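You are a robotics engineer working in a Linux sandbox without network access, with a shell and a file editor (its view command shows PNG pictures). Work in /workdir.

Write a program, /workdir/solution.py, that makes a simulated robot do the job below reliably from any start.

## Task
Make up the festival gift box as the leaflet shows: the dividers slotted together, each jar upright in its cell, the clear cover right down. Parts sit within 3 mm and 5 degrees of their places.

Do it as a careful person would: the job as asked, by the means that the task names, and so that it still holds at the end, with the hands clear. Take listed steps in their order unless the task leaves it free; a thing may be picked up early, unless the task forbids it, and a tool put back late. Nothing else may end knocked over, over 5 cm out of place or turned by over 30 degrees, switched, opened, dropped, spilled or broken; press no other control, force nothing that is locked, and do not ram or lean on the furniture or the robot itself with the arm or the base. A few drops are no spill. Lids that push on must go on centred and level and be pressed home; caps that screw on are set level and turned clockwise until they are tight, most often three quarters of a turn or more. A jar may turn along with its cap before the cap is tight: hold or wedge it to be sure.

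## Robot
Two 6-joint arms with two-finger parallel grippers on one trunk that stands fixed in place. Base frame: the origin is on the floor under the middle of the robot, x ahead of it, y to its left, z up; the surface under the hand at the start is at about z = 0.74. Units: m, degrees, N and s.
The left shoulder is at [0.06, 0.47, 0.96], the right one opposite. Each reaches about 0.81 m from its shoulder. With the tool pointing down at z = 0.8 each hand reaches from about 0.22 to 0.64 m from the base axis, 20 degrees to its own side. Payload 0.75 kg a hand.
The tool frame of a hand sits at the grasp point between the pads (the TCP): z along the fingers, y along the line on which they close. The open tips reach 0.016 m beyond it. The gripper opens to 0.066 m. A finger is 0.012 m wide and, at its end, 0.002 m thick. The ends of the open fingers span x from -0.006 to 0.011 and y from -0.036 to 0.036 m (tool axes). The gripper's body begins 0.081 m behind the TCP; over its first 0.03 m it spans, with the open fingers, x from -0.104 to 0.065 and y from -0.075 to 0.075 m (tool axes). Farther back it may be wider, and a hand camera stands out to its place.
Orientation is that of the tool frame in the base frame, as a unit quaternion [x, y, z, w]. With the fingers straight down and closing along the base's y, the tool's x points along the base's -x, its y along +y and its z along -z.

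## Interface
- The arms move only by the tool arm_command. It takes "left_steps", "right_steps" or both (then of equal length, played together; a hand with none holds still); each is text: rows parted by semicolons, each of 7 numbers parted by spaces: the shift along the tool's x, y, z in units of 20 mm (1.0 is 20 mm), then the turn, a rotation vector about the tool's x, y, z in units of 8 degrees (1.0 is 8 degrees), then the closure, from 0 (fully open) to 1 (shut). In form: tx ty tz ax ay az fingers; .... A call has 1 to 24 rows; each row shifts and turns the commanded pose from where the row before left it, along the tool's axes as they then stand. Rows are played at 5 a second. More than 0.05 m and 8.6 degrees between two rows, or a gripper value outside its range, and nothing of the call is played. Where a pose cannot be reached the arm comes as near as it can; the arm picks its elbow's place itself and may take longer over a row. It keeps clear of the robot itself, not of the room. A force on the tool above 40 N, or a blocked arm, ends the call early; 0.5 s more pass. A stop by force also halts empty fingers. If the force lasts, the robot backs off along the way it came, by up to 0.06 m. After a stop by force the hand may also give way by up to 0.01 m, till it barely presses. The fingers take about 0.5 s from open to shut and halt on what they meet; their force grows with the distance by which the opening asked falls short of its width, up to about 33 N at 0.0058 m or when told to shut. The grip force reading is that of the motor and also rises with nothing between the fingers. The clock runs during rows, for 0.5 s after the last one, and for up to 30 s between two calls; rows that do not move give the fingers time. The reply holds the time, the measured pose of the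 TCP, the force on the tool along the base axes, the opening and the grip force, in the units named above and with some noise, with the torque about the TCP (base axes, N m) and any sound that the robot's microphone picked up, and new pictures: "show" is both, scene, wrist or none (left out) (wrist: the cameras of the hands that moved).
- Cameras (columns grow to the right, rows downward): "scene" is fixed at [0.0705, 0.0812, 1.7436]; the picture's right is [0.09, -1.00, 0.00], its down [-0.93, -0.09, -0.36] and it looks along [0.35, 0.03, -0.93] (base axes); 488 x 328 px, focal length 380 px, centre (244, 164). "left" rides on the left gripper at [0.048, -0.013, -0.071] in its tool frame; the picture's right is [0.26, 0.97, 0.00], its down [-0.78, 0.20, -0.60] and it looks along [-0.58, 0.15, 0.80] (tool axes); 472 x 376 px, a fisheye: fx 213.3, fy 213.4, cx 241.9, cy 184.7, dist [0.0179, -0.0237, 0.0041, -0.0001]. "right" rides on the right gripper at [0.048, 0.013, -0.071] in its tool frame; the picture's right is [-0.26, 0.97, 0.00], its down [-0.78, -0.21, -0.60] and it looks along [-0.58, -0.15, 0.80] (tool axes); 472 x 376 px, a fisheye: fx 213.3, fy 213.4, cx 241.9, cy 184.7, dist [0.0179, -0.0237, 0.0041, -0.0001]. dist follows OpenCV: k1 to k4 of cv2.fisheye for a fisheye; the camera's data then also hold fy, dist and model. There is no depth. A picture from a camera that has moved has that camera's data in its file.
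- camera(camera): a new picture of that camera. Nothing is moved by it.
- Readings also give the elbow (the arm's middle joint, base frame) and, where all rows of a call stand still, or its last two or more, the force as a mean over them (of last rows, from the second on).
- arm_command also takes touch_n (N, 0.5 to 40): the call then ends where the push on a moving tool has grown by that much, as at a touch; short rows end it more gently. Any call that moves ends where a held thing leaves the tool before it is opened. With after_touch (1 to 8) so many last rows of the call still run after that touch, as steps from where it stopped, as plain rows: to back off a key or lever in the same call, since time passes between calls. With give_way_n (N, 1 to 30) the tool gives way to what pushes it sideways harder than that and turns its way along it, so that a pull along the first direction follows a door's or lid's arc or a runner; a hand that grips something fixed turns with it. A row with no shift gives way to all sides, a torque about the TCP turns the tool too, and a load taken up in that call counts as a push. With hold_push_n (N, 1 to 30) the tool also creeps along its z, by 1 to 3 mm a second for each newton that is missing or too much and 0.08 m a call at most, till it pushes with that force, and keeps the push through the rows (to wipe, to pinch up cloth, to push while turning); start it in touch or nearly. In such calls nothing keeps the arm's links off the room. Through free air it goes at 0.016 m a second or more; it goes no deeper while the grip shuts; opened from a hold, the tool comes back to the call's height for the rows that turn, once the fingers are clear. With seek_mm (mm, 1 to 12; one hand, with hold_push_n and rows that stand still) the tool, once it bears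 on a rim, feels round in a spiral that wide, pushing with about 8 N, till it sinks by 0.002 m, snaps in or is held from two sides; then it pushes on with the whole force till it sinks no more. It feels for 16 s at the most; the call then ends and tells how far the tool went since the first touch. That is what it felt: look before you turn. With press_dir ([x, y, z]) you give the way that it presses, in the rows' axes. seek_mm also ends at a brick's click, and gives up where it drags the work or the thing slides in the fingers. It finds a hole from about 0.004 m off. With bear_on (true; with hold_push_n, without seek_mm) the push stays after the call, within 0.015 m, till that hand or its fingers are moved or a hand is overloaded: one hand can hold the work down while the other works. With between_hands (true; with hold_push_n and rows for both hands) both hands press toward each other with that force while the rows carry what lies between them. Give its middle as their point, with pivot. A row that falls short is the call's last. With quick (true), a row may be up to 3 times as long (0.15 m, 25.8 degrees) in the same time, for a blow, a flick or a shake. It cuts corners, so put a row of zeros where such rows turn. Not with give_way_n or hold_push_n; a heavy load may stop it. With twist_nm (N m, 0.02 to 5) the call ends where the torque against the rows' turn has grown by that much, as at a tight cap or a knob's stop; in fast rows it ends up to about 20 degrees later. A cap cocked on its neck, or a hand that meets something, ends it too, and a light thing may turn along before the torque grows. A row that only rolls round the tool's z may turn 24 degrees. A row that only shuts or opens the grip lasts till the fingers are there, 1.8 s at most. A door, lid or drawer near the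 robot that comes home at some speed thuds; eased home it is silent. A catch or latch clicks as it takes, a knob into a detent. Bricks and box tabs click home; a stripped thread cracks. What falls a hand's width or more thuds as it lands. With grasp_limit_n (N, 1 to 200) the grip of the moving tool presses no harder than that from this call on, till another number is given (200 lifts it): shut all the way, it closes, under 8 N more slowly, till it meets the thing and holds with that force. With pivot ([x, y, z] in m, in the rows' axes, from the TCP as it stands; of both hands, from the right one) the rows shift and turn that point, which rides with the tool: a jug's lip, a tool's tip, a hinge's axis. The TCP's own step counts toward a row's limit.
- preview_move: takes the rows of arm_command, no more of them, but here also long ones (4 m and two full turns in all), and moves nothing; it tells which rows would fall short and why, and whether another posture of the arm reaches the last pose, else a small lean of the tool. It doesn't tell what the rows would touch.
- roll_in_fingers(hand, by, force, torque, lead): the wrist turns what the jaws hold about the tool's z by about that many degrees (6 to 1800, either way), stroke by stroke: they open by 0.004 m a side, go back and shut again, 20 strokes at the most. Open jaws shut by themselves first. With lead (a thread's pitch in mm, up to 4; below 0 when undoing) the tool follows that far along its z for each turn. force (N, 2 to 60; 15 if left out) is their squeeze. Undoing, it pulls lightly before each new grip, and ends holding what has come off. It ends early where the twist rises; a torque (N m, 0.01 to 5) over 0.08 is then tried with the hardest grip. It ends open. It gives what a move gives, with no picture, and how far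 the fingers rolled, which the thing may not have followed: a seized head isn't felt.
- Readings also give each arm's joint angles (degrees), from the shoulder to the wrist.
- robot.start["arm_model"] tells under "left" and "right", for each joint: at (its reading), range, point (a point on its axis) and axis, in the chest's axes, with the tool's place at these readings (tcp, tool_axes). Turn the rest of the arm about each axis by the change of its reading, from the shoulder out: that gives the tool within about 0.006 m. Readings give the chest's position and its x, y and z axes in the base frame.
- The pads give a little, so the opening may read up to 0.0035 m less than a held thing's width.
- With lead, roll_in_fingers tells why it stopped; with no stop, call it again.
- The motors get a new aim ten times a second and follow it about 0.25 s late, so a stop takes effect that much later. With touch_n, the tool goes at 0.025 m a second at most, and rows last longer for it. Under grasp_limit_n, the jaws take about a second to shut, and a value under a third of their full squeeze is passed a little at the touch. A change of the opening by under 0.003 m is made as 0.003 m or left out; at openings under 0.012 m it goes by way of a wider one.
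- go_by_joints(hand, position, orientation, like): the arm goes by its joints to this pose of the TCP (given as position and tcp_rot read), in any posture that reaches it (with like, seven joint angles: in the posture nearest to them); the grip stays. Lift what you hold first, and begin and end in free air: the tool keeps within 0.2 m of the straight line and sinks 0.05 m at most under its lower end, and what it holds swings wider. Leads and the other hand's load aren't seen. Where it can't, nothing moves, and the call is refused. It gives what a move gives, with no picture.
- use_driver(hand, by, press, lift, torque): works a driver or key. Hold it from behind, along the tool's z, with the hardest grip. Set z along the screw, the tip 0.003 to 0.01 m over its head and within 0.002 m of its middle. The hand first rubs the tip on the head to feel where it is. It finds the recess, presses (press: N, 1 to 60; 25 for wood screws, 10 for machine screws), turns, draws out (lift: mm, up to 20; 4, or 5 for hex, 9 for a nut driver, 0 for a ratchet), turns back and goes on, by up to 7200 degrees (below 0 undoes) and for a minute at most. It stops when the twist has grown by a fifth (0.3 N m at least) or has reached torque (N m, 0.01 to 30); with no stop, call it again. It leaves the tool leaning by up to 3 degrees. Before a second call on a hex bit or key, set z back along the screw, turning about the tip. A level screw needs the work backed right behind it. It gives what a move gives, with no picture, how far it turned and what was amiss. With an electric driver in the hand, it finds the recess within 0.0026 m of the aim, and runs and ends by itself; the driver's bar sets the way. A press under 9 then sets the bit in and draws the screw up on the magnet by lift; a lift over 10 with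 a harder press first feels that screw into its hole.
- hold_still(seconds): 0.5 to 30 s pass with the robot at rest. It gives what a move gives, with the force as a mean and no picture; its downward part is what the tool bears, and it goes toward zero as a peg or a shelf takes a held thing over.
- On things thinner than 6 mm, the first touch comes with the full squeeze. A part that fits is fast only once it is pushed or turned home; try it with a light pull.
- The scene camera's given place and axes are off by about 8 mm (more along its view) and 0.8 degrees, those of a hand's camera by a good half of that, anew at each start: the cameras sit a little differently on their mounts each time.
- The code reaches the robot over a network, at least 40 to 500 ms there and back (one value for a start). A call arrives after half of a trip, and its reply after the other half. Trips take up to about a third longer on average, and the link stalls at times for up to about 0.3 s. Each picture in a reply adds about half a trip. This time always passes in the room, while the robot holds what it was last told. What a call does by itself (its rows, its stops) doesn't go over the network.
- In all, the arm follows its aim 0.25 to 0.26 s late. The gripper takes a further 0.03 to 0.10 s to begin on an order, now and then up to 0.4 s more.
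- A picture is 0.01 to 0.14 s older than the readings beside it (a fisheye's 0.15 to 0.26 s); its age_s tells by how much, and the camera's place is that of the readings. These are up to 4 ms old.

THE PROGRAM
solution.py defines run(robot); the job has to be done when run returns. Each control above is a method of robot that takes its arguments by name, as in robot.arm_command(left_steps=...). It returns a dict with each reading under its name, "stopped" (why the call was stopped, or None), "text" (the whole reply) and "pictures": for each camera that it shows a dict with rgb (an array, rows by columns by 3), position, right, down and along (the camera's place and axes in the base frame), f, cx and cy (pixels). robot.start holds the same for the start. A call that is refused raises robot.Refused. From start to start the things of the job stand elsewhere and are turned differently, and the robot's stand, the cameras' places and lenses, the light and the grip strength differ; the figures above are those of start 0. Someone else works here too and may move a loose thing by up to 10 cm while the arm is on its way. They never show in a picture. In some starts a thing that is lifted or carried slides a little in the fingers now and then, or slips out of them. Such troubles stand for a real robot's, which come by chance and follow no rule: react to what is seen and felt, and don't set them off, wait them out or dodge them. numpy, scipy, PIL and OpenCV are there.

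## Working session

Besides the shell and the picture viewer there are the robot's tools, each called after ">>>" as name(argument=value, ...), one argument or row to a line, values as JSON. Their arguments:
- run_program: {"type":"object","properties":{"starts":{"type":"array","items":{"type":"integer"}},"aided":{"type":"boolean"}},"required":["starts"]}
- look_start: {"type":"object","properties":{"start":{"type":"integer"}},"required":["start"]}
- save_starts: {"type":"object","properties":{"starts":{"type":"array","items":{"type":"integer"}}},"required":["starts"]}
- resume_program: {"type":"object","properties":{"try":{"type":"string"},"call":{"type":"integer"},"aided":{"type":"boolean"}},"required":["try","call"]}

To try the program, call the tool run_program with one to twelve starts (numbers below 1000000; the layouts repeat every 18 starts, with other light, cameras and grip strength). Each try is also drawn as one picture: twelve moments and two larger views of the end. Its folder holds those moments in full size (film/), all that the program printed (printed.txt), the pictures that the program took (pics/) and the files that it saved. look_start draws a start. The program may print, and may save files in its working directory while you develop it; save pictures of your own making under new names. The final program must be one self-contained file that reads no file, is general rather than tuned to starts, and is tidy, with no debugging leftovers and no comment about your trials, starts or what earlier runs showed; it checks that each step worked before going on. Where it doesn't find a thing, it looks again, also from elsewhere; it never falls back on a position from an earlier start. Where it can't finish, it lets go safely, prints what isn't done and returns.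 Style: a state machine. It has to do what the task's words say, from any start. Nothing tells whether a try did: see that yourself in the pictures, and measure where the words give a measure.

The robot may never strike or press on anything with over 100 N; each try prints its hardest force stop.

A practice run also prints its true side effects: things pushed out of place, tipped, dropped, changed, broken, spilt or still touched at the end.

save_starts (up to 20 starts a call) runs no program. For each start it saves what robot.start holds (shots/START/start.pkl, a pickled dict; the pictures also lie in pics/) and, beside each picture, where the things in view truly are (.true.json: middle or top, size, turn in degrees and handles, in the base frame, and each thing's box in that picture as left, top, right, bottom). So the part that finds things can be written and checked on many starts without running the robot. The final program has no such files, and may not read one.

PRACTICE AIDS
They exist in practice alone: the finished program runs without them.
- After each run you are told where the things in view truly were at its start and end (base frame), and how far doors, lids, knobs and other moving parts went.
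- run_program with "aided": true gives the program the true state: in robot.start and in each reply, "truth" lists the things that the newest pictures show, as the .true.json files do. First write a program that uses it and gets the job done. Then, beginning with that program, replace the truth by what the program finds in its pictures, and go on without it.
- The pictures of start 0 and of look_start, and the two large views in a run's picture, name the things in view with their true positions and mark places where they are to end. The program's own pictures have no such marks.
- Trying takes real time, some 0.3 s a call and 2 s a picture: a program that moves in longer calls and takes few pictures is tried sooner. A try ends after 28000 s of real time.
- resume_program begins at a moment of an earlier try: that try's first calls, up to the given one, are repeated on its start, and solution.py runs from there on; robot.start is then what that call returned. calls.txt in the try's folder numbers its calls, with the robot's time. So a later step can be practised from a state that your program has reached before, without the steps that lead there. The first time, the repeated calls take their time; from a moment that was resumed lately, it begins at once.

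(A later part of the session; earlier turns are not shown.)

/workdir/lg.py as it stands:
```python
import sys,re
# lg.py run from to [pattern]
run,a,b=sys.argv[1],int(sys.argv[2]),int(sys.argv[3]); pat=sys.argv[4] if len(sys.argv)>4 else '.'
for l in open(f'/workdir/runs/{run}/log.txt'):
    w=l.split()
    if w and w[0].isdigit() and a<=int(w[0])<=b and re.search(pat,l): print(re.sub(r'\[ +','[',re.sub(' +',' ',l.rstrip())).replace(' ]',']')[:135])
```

```bash
cd /workdir; python3 lg.py 035_start1004 0 70 "measure r|edge|TROUBLE" | cut -c1-128; echo; python3 lg.py 035_start1009 0 999 "TROUBLE|state|dip|grip|goal|STOP" | cut -c1-120 | sed -n 1,90p
```

```text
0 0 measure r Fingers: sh 0.87 sup 59 sur 1.9 [4.02 -2.93 -5.13 0.35 -0.03 -0.23] [284. -38.7 1054.4 -179.7]
0 0 measure r Packed: sh 0.65 sup 383 sur 6.3 [6.15 17.04 -3.07 0.35 0.66 7.51] [482.2 26.5 736.9 1.3]
0 0 measure r Solid:wood sh 0.32 sup 204 sur 6.0 [-1.35 -3.45 -3.63 1.15 0.56 -0.88] [411.4 -223.5 736.4 3.1]
7 22 measure r Packed: sh 0.80 sup 394 sur 2.7 [0.41 -1.2 3.66 0.92 -0.01 -0.14] [495.6 5.2 743.7 -1.9]
7 22 measure r Solid:wood sh 0.38 sup 122 sur 1.7 [-1.27 -0.19 -0.17 -0.15 0.31 0.37] [415.5 -229.6 739.8 3.5]
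7 22 measure r Solid:wood sh 0.39 sup 121 sur 0.5 [-2.37 2.94 -0.09 -0.16 0.19 1.5] [415. -229.6 739.9 3.5]
7 22 measure r Solid:wood sh 0.39 sup 122 sur 0.5 [-1.56 -0.22 -0.1 -0.15 0.24 0.37] [415.2 -229.6 739.9 3.5]
10 32 measure r Packed: sh 0.86 sup 497 sur 1.3 [0.74 0.18 1.19 0.03 0.46 0.08] [493.9 4.3 741.2 -2.]
10 32 measure r Solid:wood sh 0.81 sup 141 sur 0.7 [-0.35 -0.19 -0.92 -0.06 0.11 0.19] [418.2 -228.7 739.1 3.5]
12 37 measure r Packed: sh 0.84 sup 453 sur 1.2 [0.34 0.76 1.16 -0.09 -0.22 -0.04] [494.7 5.9 741.2 -1.9]
12 37 measure r Solid:wood sh 0.90 sup 38 sur 0.2 [-0.25 0.12 -0.14 0. 0.05 0.16] [418. -228.4 739.9 3.6]
12 37 measure r Solid:wood sh 0.91 sup 38 sur 0.0 [-0.28 -0.1 -0.02 0.02 0.01 0.29] [418. -228.7 740. 3.8]
35 94 measure r Solid:wood sh 0.44 sup 239 sur 0.5 [-0.72 -0.62 -0.2 0.04 -0.15 -0.21] [417.9 -230.1 739.8 3.]
35 94 measure r Solid:wood sh 0.42 sup 226 sur 0.4 [-2.07 -0.27 -0.35 0.03 -0.22 0.89] [417.9 -230.3 739.7 2.9]
35 94 edge 0.4207108 0.53
37 97 measure r Solid:wood sh 0.48 sup 229 sur 0.2 [0.15 0.13 0.14 -0.1 0.02 0.17] [418.7 -229.2 740.1 3.4]
37 97 measure r Solid:wood sh 0.49 sup 232 sur 0.1 [-1.61 -4. 0.14 -0.08 0.02 -0.56] [418.7 -229.1 740.1 3.4]
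41 104 measure r Solid:wood sh 0.34 sup 150 sur 0.4 [-0.24 0.33 -0.01 0.12 -0.1 0.18] [418.3 -229.1 740. 3.4]
41 104 measure r Solid:wood sh 0.37 sup 160 sur 1.5 [2.11 -8.73 -0.23 0.03 -0.02 -4.52] [418.3 -228.4 739.8 3.5]
41 104 measure r Solid:wood sh 0.37 sup 161 sur 0.1 [-0.25 1.02 -0.24 0.04 -0.01 0.24] [418.3 -228.4 739.8 3.5]
41 104 TROUBLE a thing is not where it was
45 114 measure r Packed: sh 0.77 sup 133 sur 0.5 [0.67 0.76 0.49 0.02 -0.07 -0.1] [340.5 38.1 740.5 0.2]
45 114 measure r Solid:wood sh 0.71 sup 441 sur 1.2 [-0.34 -0.46 -0.18 -0. 0.06 0.41] [418.1 -229.9 739.8 3.7]
47 120 measure r Solid:wood sh 0.49 sup 258 sur 1.4 [0.02 1.37 -0.16 0.01 -0.05 0.22] [418.3 -228.1 739.8 3.6]
47 120 measure r Solid:wood sh 0.50 sup 263 sur 0.0 [0.72 -0.58 -0.12 0.03 -0.04 -0.4] [418.3 -228. 739.9 3.6]
47 120 edge 0.7942593 0.55
49 122 measure r Solid:wood sh 0.39 sup 188 sur 0.2 [-0.08 0.06 -0.19 0.12 -0.04 0.1] [418.1 -229.4 739.8 3.5]
49 122 measure r Solid:wood sh 0.39 sup 189 sur 0.2 [2.94 -1.87 -0.17 0.11 -0.03 -0.45] [418.1 -229.2 739.8 3.5]
49 122 measure r Solid:wood sh 0.39 sup 191 sur 0.1 [-0.14 0.39 -0.15 0.1 -0.03 0.21] [418. -229.1 739.8 3.6]
49 122 TROUBLE a thing is not where it was
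53 132 measure r Packed: sh 0.78 sup 140 sur 0.4 [0.72 0.48 0.26 0.04 -0.06 -0.13] [340.5 38.1 740.3 0.1]
53 132 measure r Solid:wood sh 0.46 sup 288 sur 0.9 [-0.34 -0.28 -0.92 0.12 -0.16 0.05] [417.8 -229.8 739.1 3.4]
53 132 measure r Solid:wood sh 0.45 sup 283 sur 0.9 [0.3 0.1 -0.92 0.17 -0.19 -0.58] [417.8 -229.9 739.1 3.4]
55 139 measure r Solid:wood sh 0.45 sup 245 sur 0.3 [-0.03 0.59 -0.02 0.01 0.01 0.09] [418.1 -228.8 740. 3.5]
55 139 measure r Solid:wood sh 0.46 sup 245 sur 0.0 [0.49 -1.29 -0.01 0.02 0.01 -0.5] [418.1 -228.8 740. 3.5]
55 139 edge 0.86482036 0.01
55 139 TROUBLE a thing is not where it was
59 148 measure r Packed: sh 0.72 sup 162 sur 0.4 [0.58 0.43 0.26 0.08 -0.03 -0.17] [340.5 38.4 740.3 0.1]
59 148 measure r Solid:wood sh 0.59 sup 376 sur 0.5 [-0.16 -0.55 -0.15 0.04 0.1 0.2] [418. -229.9 739.9 3.6]
61 154 measure r Solid:wood sh 0.36 sup 180 sur 0.5 [0.26 0.58 -0.43 0.02 -0.12 0.1] [418.3 -228.8 739.6 3.5]
61 154 measure r Solid:wood sh 0.36 sup 180 sur 4.4 [3.87 1.33 -1.61 0.45 -0.47 1.6] [418.8 -228.5 738.4 3.6]
61 154 measure r Solid:wood sh 0.36 sup 180 sur 4.2 [0.77 0.77 -1.6 0.44 -0.47 0.15] [418.8 -228.5 738.4 3.6]
61 154 TROUBLE a thing is not where it was
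65 163 measure r Packed: sh 0.55 sup 96 sur 0.4 [0.22 0.74 0.1 0.15 -0.03 -0.03] [340.1 38.8 740.1 0.2]
65 163 measure r Solid:wood sh 0.59 sup 367 sur 0.5 [0.14 -0.56 -0.01 0.08 0.05 0.21] [418.3 -229.9 740. 3.7]
67 169 measure r Solid:wood sh 0.49 sup 272 sur 0.6 [-0.31 0.86 -0.08 -0.09 0.04 0.07] [417.6 -228.6 739.9 3.5]
67 169 measure r Solid:wood sh 0.45 sup 249 sur 0.2 [-2.18 0.45 -0.16 -0.1 -0.03 1.2] [417.8 -229.6 739.8 3.2]
69 172 measure r Solid:wood sh 0.43 sup 205 sur 0.1 [-0.21 0.23 -0.1 -0.08 0.01 0.02] [417.5 -229.4 739.9 3.5]
69 172 measure r Solid:wood sh 0.43 sup 205 sur 0.1 [-0.25 -4.43 -0.11 -0.07 0. -0.56] [417.6 -229.4 739.9 3.4]

0 0 state survey
15 44 state pull_box
15 44 goal [348.2 44. 740. 6.] 5.0 26.0
22 54 grip 7.6
27 66 state pull_box
27 66 goal [348.3 44. 740. 6.] 5.0 5.0
27 66 state next_part
27 66 state fetch_divider
40 90 grip 1.9
41 92 state seat_divider
56 113 dip 0 1.01 0.39 28.68
60 118 dip 0 2.89 0.19 22.48
60 118 TROUBLE the divider has slid out of its groove
60 118 state recover
61 121 state seat_divider
73 133 dip 0 0.39 -0.75 22.51
77 140 dip 1 -0.27 -0.13 23.5
88 152 state check_divider
89 152 state next_part
89 152 state fetch_divider
97 165 grip 2.1
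98 167 state seat_divider
117 194 dip 0 -0.22 -0.28 22.45
123 204 dip 1 -0.35 -0.97 19.2
134 215 state check_divider
135 215 state next_part
135 215 state fetch_divider
144 230 grip 2.1
145 232 state seat_divider
158 249 dip 0 3.29 -1.07 28.26
158 249 TROUBLE the divider has slid out of its groove
158 249 state recover
159 252 state seat_divider
172 266 dip 0 0.9 0.19 23.64
178 277 dip 1 1.29 -0.06 24.02
189 291 state check_divider
190 291 state next_part
190 291 state fetch_divider
199 305 grip 2.3
200 307 state seat_divider
204 314 TROUBLE the box is not where it was
204 314 state recover
205 318 state seat_divider
205 318 TROUBLE the right arm cannot reach there
205 318 state recover
206 320 state seat_divider
206 320 TROUBLE the right arm cannot reach there
206 320 state recover
207 322 state seat_divider
207 322 TROUBLE the right arm cannot reach there
207 322 state recover
208 324 state put_back
218 345 state pull_box
218 345 goal [351.3 28. 740. -6.] 10.0 41.0
227 359 grip 7.6
234 377 state pull_box
234 377 goal [351.3 44. 740. 6.] 5.0 9.0
234 377 state next_part
234 377 state fetch_divider
243 394 grip 2.3
244 396 state seat_divider
258 417 dip 0 1.69 0.3 24.64
264 428 dip 1 0.79 0.01 23.52
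275 440 state check_divider
276 440 state next_part
276 440 state <lambda>
```

```bash
cd /workdir && ls && wc -l src/* && ls runs | tail -5
```

```text
a1.py
base0.py
build.py
c1.py
chk.py
crop.py
d1.py
d2.py
d3.py
d4.sh
dbg.py
dv.py
e1.py
f1.py
fd.py
fd2.py
final.py
final_034.py
fj.py
fj2.py
fj3.pkl
fj3.py
fj4.py
fl.py
g1.pkl
g1.py
g2.pkl
g2.py
g3.py
g4.py
k1.py
k2.py
k3.py
k4.py
kin.py
leaf.py
lg.py
lib.py
lint.py
log.txt
m1.py
mont.py
only_div.py
ov.py
pics
pv.py
runs
sheet.py
shots
skip.py
solution.py
src
src_034
src_before_fallen
start0
t1.py
t2.py
t3.py
t4.py
t5.py
test_ddrop.py
test_ddrop2.py
test_drop.py
test_putback.py
v
vis0.py
z1.py
    83 src/10_geometry.py
   309 src/20_view.py
    35 src/25_plan.py
   233 src/30_things.py
   137 src/35_stray.py
   255 src/40_arm.py
   112 src/50_scene.py
   987 src/60_job.py
  2151 total
034_start1009
035_start1003
035_start1004
035_start1005
035_start1009
```

```bash
cd /workdir && cat src/10_geometry.py src/20_view.py
```

```text
"""Makes up the festival gift box: four slotted dividers, nine jars and the clear cover.

Things are found by fitting their edges to the pictures of the hands' cameras. The same fits keep both arms
calibrated, and each part is steered into its seat by its measured offset from the box. The job itself is the state
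machine `Job`. Poses are 4 x 4 matrices in metres and radians; sizes and tolerances are in mm unless told otherwise.
"""

import collections
import itertools

import cv2
import numpy as np
from scipy.ndimage import binary_fill_holes
from scipy.spatial.transform import Rotation

MM = 1e-3
DEG = np.pi / 180
TABLE_Z = 0.74
UP = np.array([0.0, 0.0, 1.0])


# ---------------------------------------------------------------- poses

def rot(vector):
    return cv2.Rodrigues(np.asarray(vector, float))[0]


def rotvec(matrix):
    return Rotation.from_matrix(matrix).as_rotvec()


def pose(position=(0, 0, 0), rotation=None):
    out = np.eye(4)
    out[:3, 3] = position
    if rotation is not None:
        out[:3, :3] = rotation
    return out


def flat(x, y, z=0.0, yaw=0.0):
    """A level pose."""
    return pose((x, y, z), rot(UP * yaw))


def raised(t, height):
    return pose(UP * height * MM) @ t


def inv(t):
    return pose(-t[:3, :3].T @ t[:3, 3], t[:3, :3].T)


def apply(t, points):
    return np.asarray(points, float) @ t[:3, :3].T + t[:3, 3]


def to_pose(six):
    return pose(six[:3], rot(six[3:]))


def to_six(t):
    return np.r_[t[:3, 3], rotvec(t[:3, :3])]


def yaw_of(t):
    return np.arctan2(t[1, 0], t[0, 0])


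def wrap(angle, period=2 * np.pi):
    return (angle + period / 2) % period - period / 2


def unit(v):
    return v / (np.linalg.norm(v, axis=-1, keepdims=True) + 1e-12)


def ramp(x, zero, one):
    return np.clip((x - zero) / (one - zero), 0, 1)


def hand_down(heading=0.0, lean=0.0):
    """Fingers down with the camera looking towards heading; lean brings the wrist to the camera's side."""
    return rot(UP * heading) @ np.diag([-1.0, 1.0, -1.0]) @ rot([0, -lean, 0])


# ---------------------------------------------------------------- pictures

# Hue (degrees, in log chromaticity against the table's colour), its half width, and the saturation range.
PAINTS = {
    "red": (11, 17, 0.22, 9.0),
    "pink": (33, 14, 0.25, 0.9),
    "orange": (-33, 14, 0.40, 9.0),
    "wood": (-60, 24, 0.16, 9.0),
    "gold": (-82, 14, 0.42, 9.0),
    "card": (-63, 34, 0.28, 9.0),
    "blue": (122, 24, 0.28, 9.0),
}


def disc(radius):
    return cv2.getStructuringElement(cv2.MORPH_ELLIPSE, (2 * radius + 1, 2 * radius + 1))


class View:
    """One picture from a hand's camera, with its fisheye lens and soft colour masks."""

    def __init__(self, picture, white=None):
        self.rgb = picture["rgb"].astype(np.float32)
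        self.height, self.width = self.rgb.shape[:2]
        self.focal = np.array([picture["f"], picture["fy"]])
        self.centre = np.array([picture["cx"], picture["cy"]]) - 0.5
        self.dist = picture["dist"]
        u, _, vt = np.linalg.svd(np.array([picture["right"], picture["down"], picture["along"]]).T)
        self.read_pose = pose(picture["position"], u @ vt)
        self.soft = cv2.GaussianBlur(self.rgb, (0, 0), 0.6)
        self.white = self.table_colour() if white is None else white
        log = np.log((self.soft + 4) / (self.white + 4))
        a, b = log[..., 0] - log[..., 1], log[..., 2] - log[..., 1]
        self.hue, self.saturation = np.degrees(np.arctan2(b, a)), np.hypot(a, b)
        self.value = (self.soft / self.white).max(-1)
        self.paleness = (self.soft / self.white).min(-1).astype(np.float32)
        self.yellowness = (-a - b).astype(np.float32)
        self.masks = {}
        self.open = self.unhidden()

    def pixels(self, points):
        """Camera-frame points to pixels."""
        r = np.maximum(np.hypot(points[..., 0], points[..., 1]), 1e-9)
        theta = np.minimum(np.arctan2(r, points[..., 2]), 1.6)
        return points[..., :2] * (theta * self.stretch(theta) / r)[..., None] * self.focal + self.centre

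    def rays(self, pixels):
        m = (np.asarray(pixels, float) - self.centre) / self.focal
        theta = radius = np.maximum(np.linalg.norm(m, axis=-1), 1e-9)
        for _ in range(6):
            theta = radius / self.stretch(theta)
        return np.concatenate([m * (np.sin(theta) / radius)[..., None], np.cos(theta)[..., None]], -1)

    def stretch(self, theta):
        k, t2 = self.dist, theta * theta
        return 1 + t2 * (k[0] + t2 * (k[1] + t2 * (k[2] + t2 * k[3])))

    def grid(self):
        return np.stack(np.meshgrid(np.arange(self.width), np.arange(self.height)), -1)

    def table_colour(self):
        """The commonest bright, nearly grey colour where the table should be."""
        rays = self.rays(self.grid()[::3, ::3]) @ self.read_pose[:3, :3].T
        eye = self.read_pose[:3, 3]
        spots = eye + rays * ((TABLE_Z - eye[2]) / np.minimum(rays[..., 2], -1e-3))[..., None]
        colours = self.soft[::3, ::3][(np.abs(spots[..., 0] - 0.47) < 0.17) & (np.abs(spots[..., 1]) < 0.55)]
        colours = colours[np.ptp(colours, axis=1) < 0.3 * colours[:, 1]]
        colours = colours[colours[:, 1] > 0.65 * np.percentile(colours[:, 1], 90)]
        return np.median(colours, axis=0)

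    def unhidden(self):
        """1 where the picture shows the room, 0 on the black fingers and outside the lens' circle."""
        grid = self.grid()
        dark = (self.value < 0.42) & (self.saturation < 0.3) | (self.value < 0.06)
        dark &= grid[..., 1] > 95
        dark = cv2.morphologyEx(dark.astype(np.uint8), cv2.MORPH_OPEN, np.ones((3, 3), np.uint8))
        outside = np.linalg.norm(grid - np.array([self.width, self.height]) / 2, axis=-1) > 0.478 * self.width
        return (1 - np.maximum(dark, outside)).astype(np.float32)

    def mask(self, paint):
        if paint not in self.masks:
            hue, width, low, high = PAINTS[paint]
            mask = (ramp(np.abs(wrap(self.hue - hue, 360)), width + 4, width - 4)
                    * ramp(self.saturation, 0.7 * low, 1.3 * low)
                    * (self.saturation < high) * (self.value > 0.06)).astype(np.float32)
            if paint == "red":
                # The gold band round the box counts as box.
                closed = cv2.morphologyEx(mask, cv2.MORPH_CLOSE, disc(9))
                mask = np.maximum(mask, closed * ramp(self.saturation, 0.2, 0.3)).astype(np.float32)
            self.masks[paint] = mask
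        return self.masks[paint]

    @staticmethod
    def sample(image, pixels):
        """Bilinear samples; zero outside the picture."""
        count = pixels.size // 2
        padded = np.zeros((max(1, -(-count // 1024)) * 1024, 2), np.float32)
        padded[:count] = pixels.reshape(-1, 2)
        out = cv2.remap(image, padded.reshape(-1, 1024, 2), None, cv2.INTER_LINEAR)
        return out.reshape((-1,) + image.shape[2:])[:count].reshape(pixels.shape[:-1] + image.shape[2:])

    def across(self, points, tangents):
        """Pixels of camera-frame points, and the picture's normals to their tangents."""
        at = self.pixels(points)
        along = unit(self.pixels(points + 1e-4 * tangents) - at)
        return at, np.c_[-along[:, 1], along[:, 0]]

    def profiles(self, image, at, normals, offsets):
        along = np.c_[normals[:, 1], -normals[:, 0]][:, None]
        line = at[:, None] + offsets[None, :, None] * normals[:, None]
        return sum(self.sample(image, line + k * along) for k in (-1, 0, 1)) / 3


# ---------------------------------------------------------------- fitting models to edges

def best_peaks(strength, merit, offsets, reach):
    """For each profile the sub-pixel offset of its best peak, and whether it has one."""
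    peak = np.zeros(strength.shape, bool)
    peak[:, 1:-1] = (strength[:, 1:-1] >= strength[:, :-2]) & (strength[:, 1:-1] > strength[:, 2:])
    score = peak * merit * (np.abs(offsets) <= reach) * np.exp(-0.5 * (offsets / (0.7 * reach)) ** 2)
    rows, k = np.arange(len(score)), np.clip(score.argmax(1), 1, len(offsets) - 2)
    a, b, c = strength[rows, k - 1], strength[rows, k], strength[rows, k + 1]
    step = offsets[1] - offsets[0]
    return offsets[k] + step / 2 * (a - c) / np.minimum(a - 2 * b + c, -1e-6), score[rows, k] > 0


def find_steps(view, at, normals, reach, suits, clear=True):
    """Looks along the normals for colour steps. suits(sides) rates each place, where sides(image) gives
    the image's values just before and just behind it."""
    offsets = np.arange(-np.ceil(reach) - 3, np.ceil(reach) + 3.1, 0.5)
    colour = view.profiles(view.rgb, at, normals, offsets)
    slope = np.linalg.norm(colour[:, 2:] - colour[:, :-2], axis=-1)
    slope = (slope[:, 2:-4] + 2 * slope[:, 3:-3] + slope[:, 4:-2]) / 4

    def sides(image):
        values = view.profiles(image, at, normals, offsets)
        return values[:, :-8], values[:, 8:]

    merit = np.sqrt(slope) * (slope > 3.5) * suits(sides)
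    if clear:
        merit *= np.minimum(*sides(view.open)) > 0.7
    return best_peaks(slope, merit, offsets[4:-4], reach)


def find_lines(view, image, at, normals, reach, half_width, least):
    """Looks along the normals for thin bright lines of the image."""
    lag = int(round(2 * half_width))
    offsets = np.arange(-np.ceil(reach) - 1 - lag / 2, np.ceil(reach) + 1.1 + lag / 2, 0.5)
    values = view.profiles(image, at, normals, offsets)
    middle, before, behind = values[:, lag:-lag], values[:, :-2 * lag], values[:, 2 * lag:]
    height = middle - np.maximum(before, behind)
    seen = view.profiles(view.open, at, normals, offsets)
    merit = np.sqrt(np.maximum(height, 0)) * (height > least)
    merit *= np.minimum(seen[:, :-2 * lag], seen[:, 2 * lag:]) > 0.7
    return best_peaks(2 * middle - before - behind, merit, offsets[lag:-lag], reach)


class Matches:
    """Model points with the picture's edges that were found for them."""

    def __init__(self, view, points, at, normals, found, weights=1.0):
        offsets, good = found
        self.expected = int((view.sample(view.open, at) > 0.9).sum())
        self.points, self.normals = points[good], normals[good]
        self.targets = at[good] + offsets[good, None] * normals[good]
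        self.weights = (weights * np.ones(len(points)))[good]

    def __add__(self, other):
        for name in ("points", "normals", "targets", "weights"):
            setattr(self, name, np.concatenate([getattr(self, name), getattr(other, name)]))
        self.expected += other.expected
        return self

    def keep(self, which):
        self.expected *= which.mean() if len(which) else 1
        for name in ("points", "normals", "targets", "weights"):
            setattr(self, name, getattr(self, name)[which])
        return self

    def residuals(self, view, t):
        return ((view.pixels(apply(t, self.points)) - self.targets) * self.normals).sum(1)


class Fit:
    """A model's pose in the camera's frame, refined from a guess with a covariance.

    Corrections are shifts and turns in the model's own frame. `info` is what the picture alone tells, `support`
    counts the edge points that agree, `share` is their part of those in view, `surprise` the distance from the guess.
    """

    def __init__(self, view, model, guess, covariance, reaches, start=None):
        prior = np.linalg.inv(covariance)
        self.six = np.zeros(6) if start is None else np.array(start, float)
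        for reach in reaches:
            matches = model.match(view, guess @ to_pose(self.six), reach)
            scale = max(0.35, reach / 5)
            for _ in range(4):
                error = matches.residuals(view, guess @ to_pose(self.six))
                slopes = np.stack([matches.residuals(view, guess @ to_pose(self.six + step)) - error
                                   for step in np.eye(6) * 1e-6], 1) / 1e-6
                weights = matches.weights / (1 + (error / scale) ** 2) / (2.5 * scale) ** 2
                self.info = slopes.T @ (slopes * weights[:, None])
                self.six = np.linalg.solve(self.info + prior, self.info @ self.six - slopes.T @ (weights * error))
        self.pose = guess @ to_pose(self.six)
        note("matches", self, matches, view)
        self.support = float(np.exp(-0.5 * (matches.residuals(view, self.pose) / 0.7) ** 2).sum())
        self.share = self.support / max(matches.expected, 1)
        self.surprise = float(self.six @ prior @ self.six)


def best_fit(view, model, guess, covariance, reaches, tries=1):
    """The best supported of several fits that begin at different places around the guess."""
    starts = np.random.RandomState(0).randn(tries, 6) @ np.linalg.cholesky(covariance).T * 0.8
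    starts[0] = 0
    fits = [Fit(view, model, guess, covariance, reaches, start) for start in starts]
    return max(fits, key=lambda fit: fit.support - fit.surprise)


def spread(*sigmas, about=(0, 0, 0)):
    """A covariance from three sigmas in mm and three in degrees, for turns about that point."""
    lever = np.eye(6)
    lever[:3, 3:] = np.cross(about, np.eye(3)).T
    return lever @ np.diag((np.array(sigmas, float) * np.repeat([MM, DEG], 3)) ** 2) @ lever.T


class Solid:
    """Blocks (low corner, high corner in mm, paint) whose visible edges are fitted to pictures.

    Blocks without paint only hide things."""

    def __init__(self, blocks, spacing=4.0):
        corners = np.array([block[:2] for block in blocks], float)
        self.low, self.high = corners.min(1) * MM, corners.max(1) * MM
        self.paints = np.array([block[2] for block in blocks] + [""])
        samples = []
        for low, high, paint in zip(self.low, self.high, self.paints):
            for axis in range(3 if paint else 0):
                count = int(np.ceil((high[axis] - low[axis]) / MM / spacing))
                count = count if count > 2 else count + 1
                for a in (low, high):
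                    for b in (low, high):
                        row = np.zeros((count, 4))
                        row[:, axis] = np.linspace(low[axis], high[axis], count + 2)[1:-1]
                        row[:, (axis + 1) % 3], row[:, (axis + 2) % 3] = a[(axis + 1) % 3], b[(axis + 2) % 3]
                        row[:, 3] = axis
                        samples.append(row)
        samples = np.unique(np.vstack(samples).round(6), axis=0)
        self.points, self.tangents = samples[:, :3], np.eye(3)[samples[:, 3].astype(int)]

    def cast(self, eye, rays):
        """Distance, paint and face axis of the first block that each ray meets."""
        inverse = (1 / np.where(np.abs(rays) < 1e-9, 1e-9, rays)).astype(np.float32).T[:, :, None]
        a = (self.low - eye).astype(np.float32).T[:, None] * inverse
        b = (self.high - eye).astype(np.float32).T[:, None] * inverse
        enter = np.minimum(a, b)
        first = enter.max(0)
        first[(first > np.maximum(a, b).min(0)) | (first < 0)] = 9
        rows, block = np.arange(len(rays)), first.argmin(1)
        distance = first[rows, block]
        return distance, np.where(distance < 9, block, -1), enter[:, rows, block].argmax(0)

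    def match(self, view, t, reach):
        every = slice(None, None, 2 if reach > 4 else 1)
        points, tangents = self.points[every], self.tangents[every]
        at, normals = view.across(apply(t, points), tangents @ t[:3, :3].T)
        eye = inv(t)[:3, 3]
        distance = np.linalg.norm(points - eye, axis=1)
        keep = (np.abs(at - view.centre) < view.centre + reach).all(1)
        keep[keep] = self.cast(eye, unit(points[keep] - eye))[0] > distance[keep] - 0.3 * MM
        points, at, normals, distance = points[keep], at[keep], normals[keep], distance[keep]
        (da, ba, fa), (db, bb, fb) = (self.cast(eye, view.rays(at + k * normals) @ t[:3, :3]) for k in (-1.2, 1.2))
        pa, pb = self.paints[ba], self.paints[bb]
        outline = pa != pb
        top_a = (fa == 2) & ((fb != 2) | (da < db - 8 * MM))
        top_b = (fb == 2) & ((fa != 2) | (db < da - 8 * MM))
        keep = outline | (top_a ^ top_b) & (pa != "") & (reach <= 8)
        keep &= np.minimum(da, db) > distance - 6 * MM
        keep &= ~((ba >= 0) & (pa == "") & (da < db)) & ~((bb >= 0) & (pb == "") & (db < da))
        front = np.where(pa == "", pb, np.where(pb == "", pa, np.where(da < db, pa, pb)))
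        sign = np.where(outline, np.where(front == pa, 1, -1), np.where(top_a, 1, -1))[keep, None]
        weights = np.where(points[:, 2] > self.low[:, 2].min() + 7 * MM, 1.0, np.where(outline, 0.6, 0.15))[keep]
        outline, front = outline[keep, None], front[keep]

        def suits(sides):
            light_a, light_b = sides(view.value)
            merit = np.zeros(light_a.shape, np.float32)
            for paint in set(front):
                a, b = sides(view.mask(paint))
                rating = np.where(outline, ramp(sign * (a - b), 0.2, 0.7),
                                  (sign * (light_a - light_b) > 0.02) * ramp(np.minimum(a, b), 0.2, 0.6))
                merit += rating * (front == paint)[:, None]
            return merit

        found = find_steps(view, at[keep], normals[keep], reach, suits)
        return Matches(view, points[keep], at[keep], normals[keep], found, weights)


class Screened:
    """A model of which only those points count that a solid (with its pose in the camera's frame) leaves in view."""

    def __init__(self, model, solid, place):
        self.model, self.solid, self.back = model, solid, inv(place)

    def match(self, view, t, reach):
        matches = self.model.match(view, t, reach)
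        rays = apply(self.back @ t, matches.points) - UP * 2 * MM - self.back[:3, 3]
        return matches.keep(self.solid.cast(self.back[:3, 3], unit(rays))[0] > np.linalg.norm(rays, axis=1) - MM)
```

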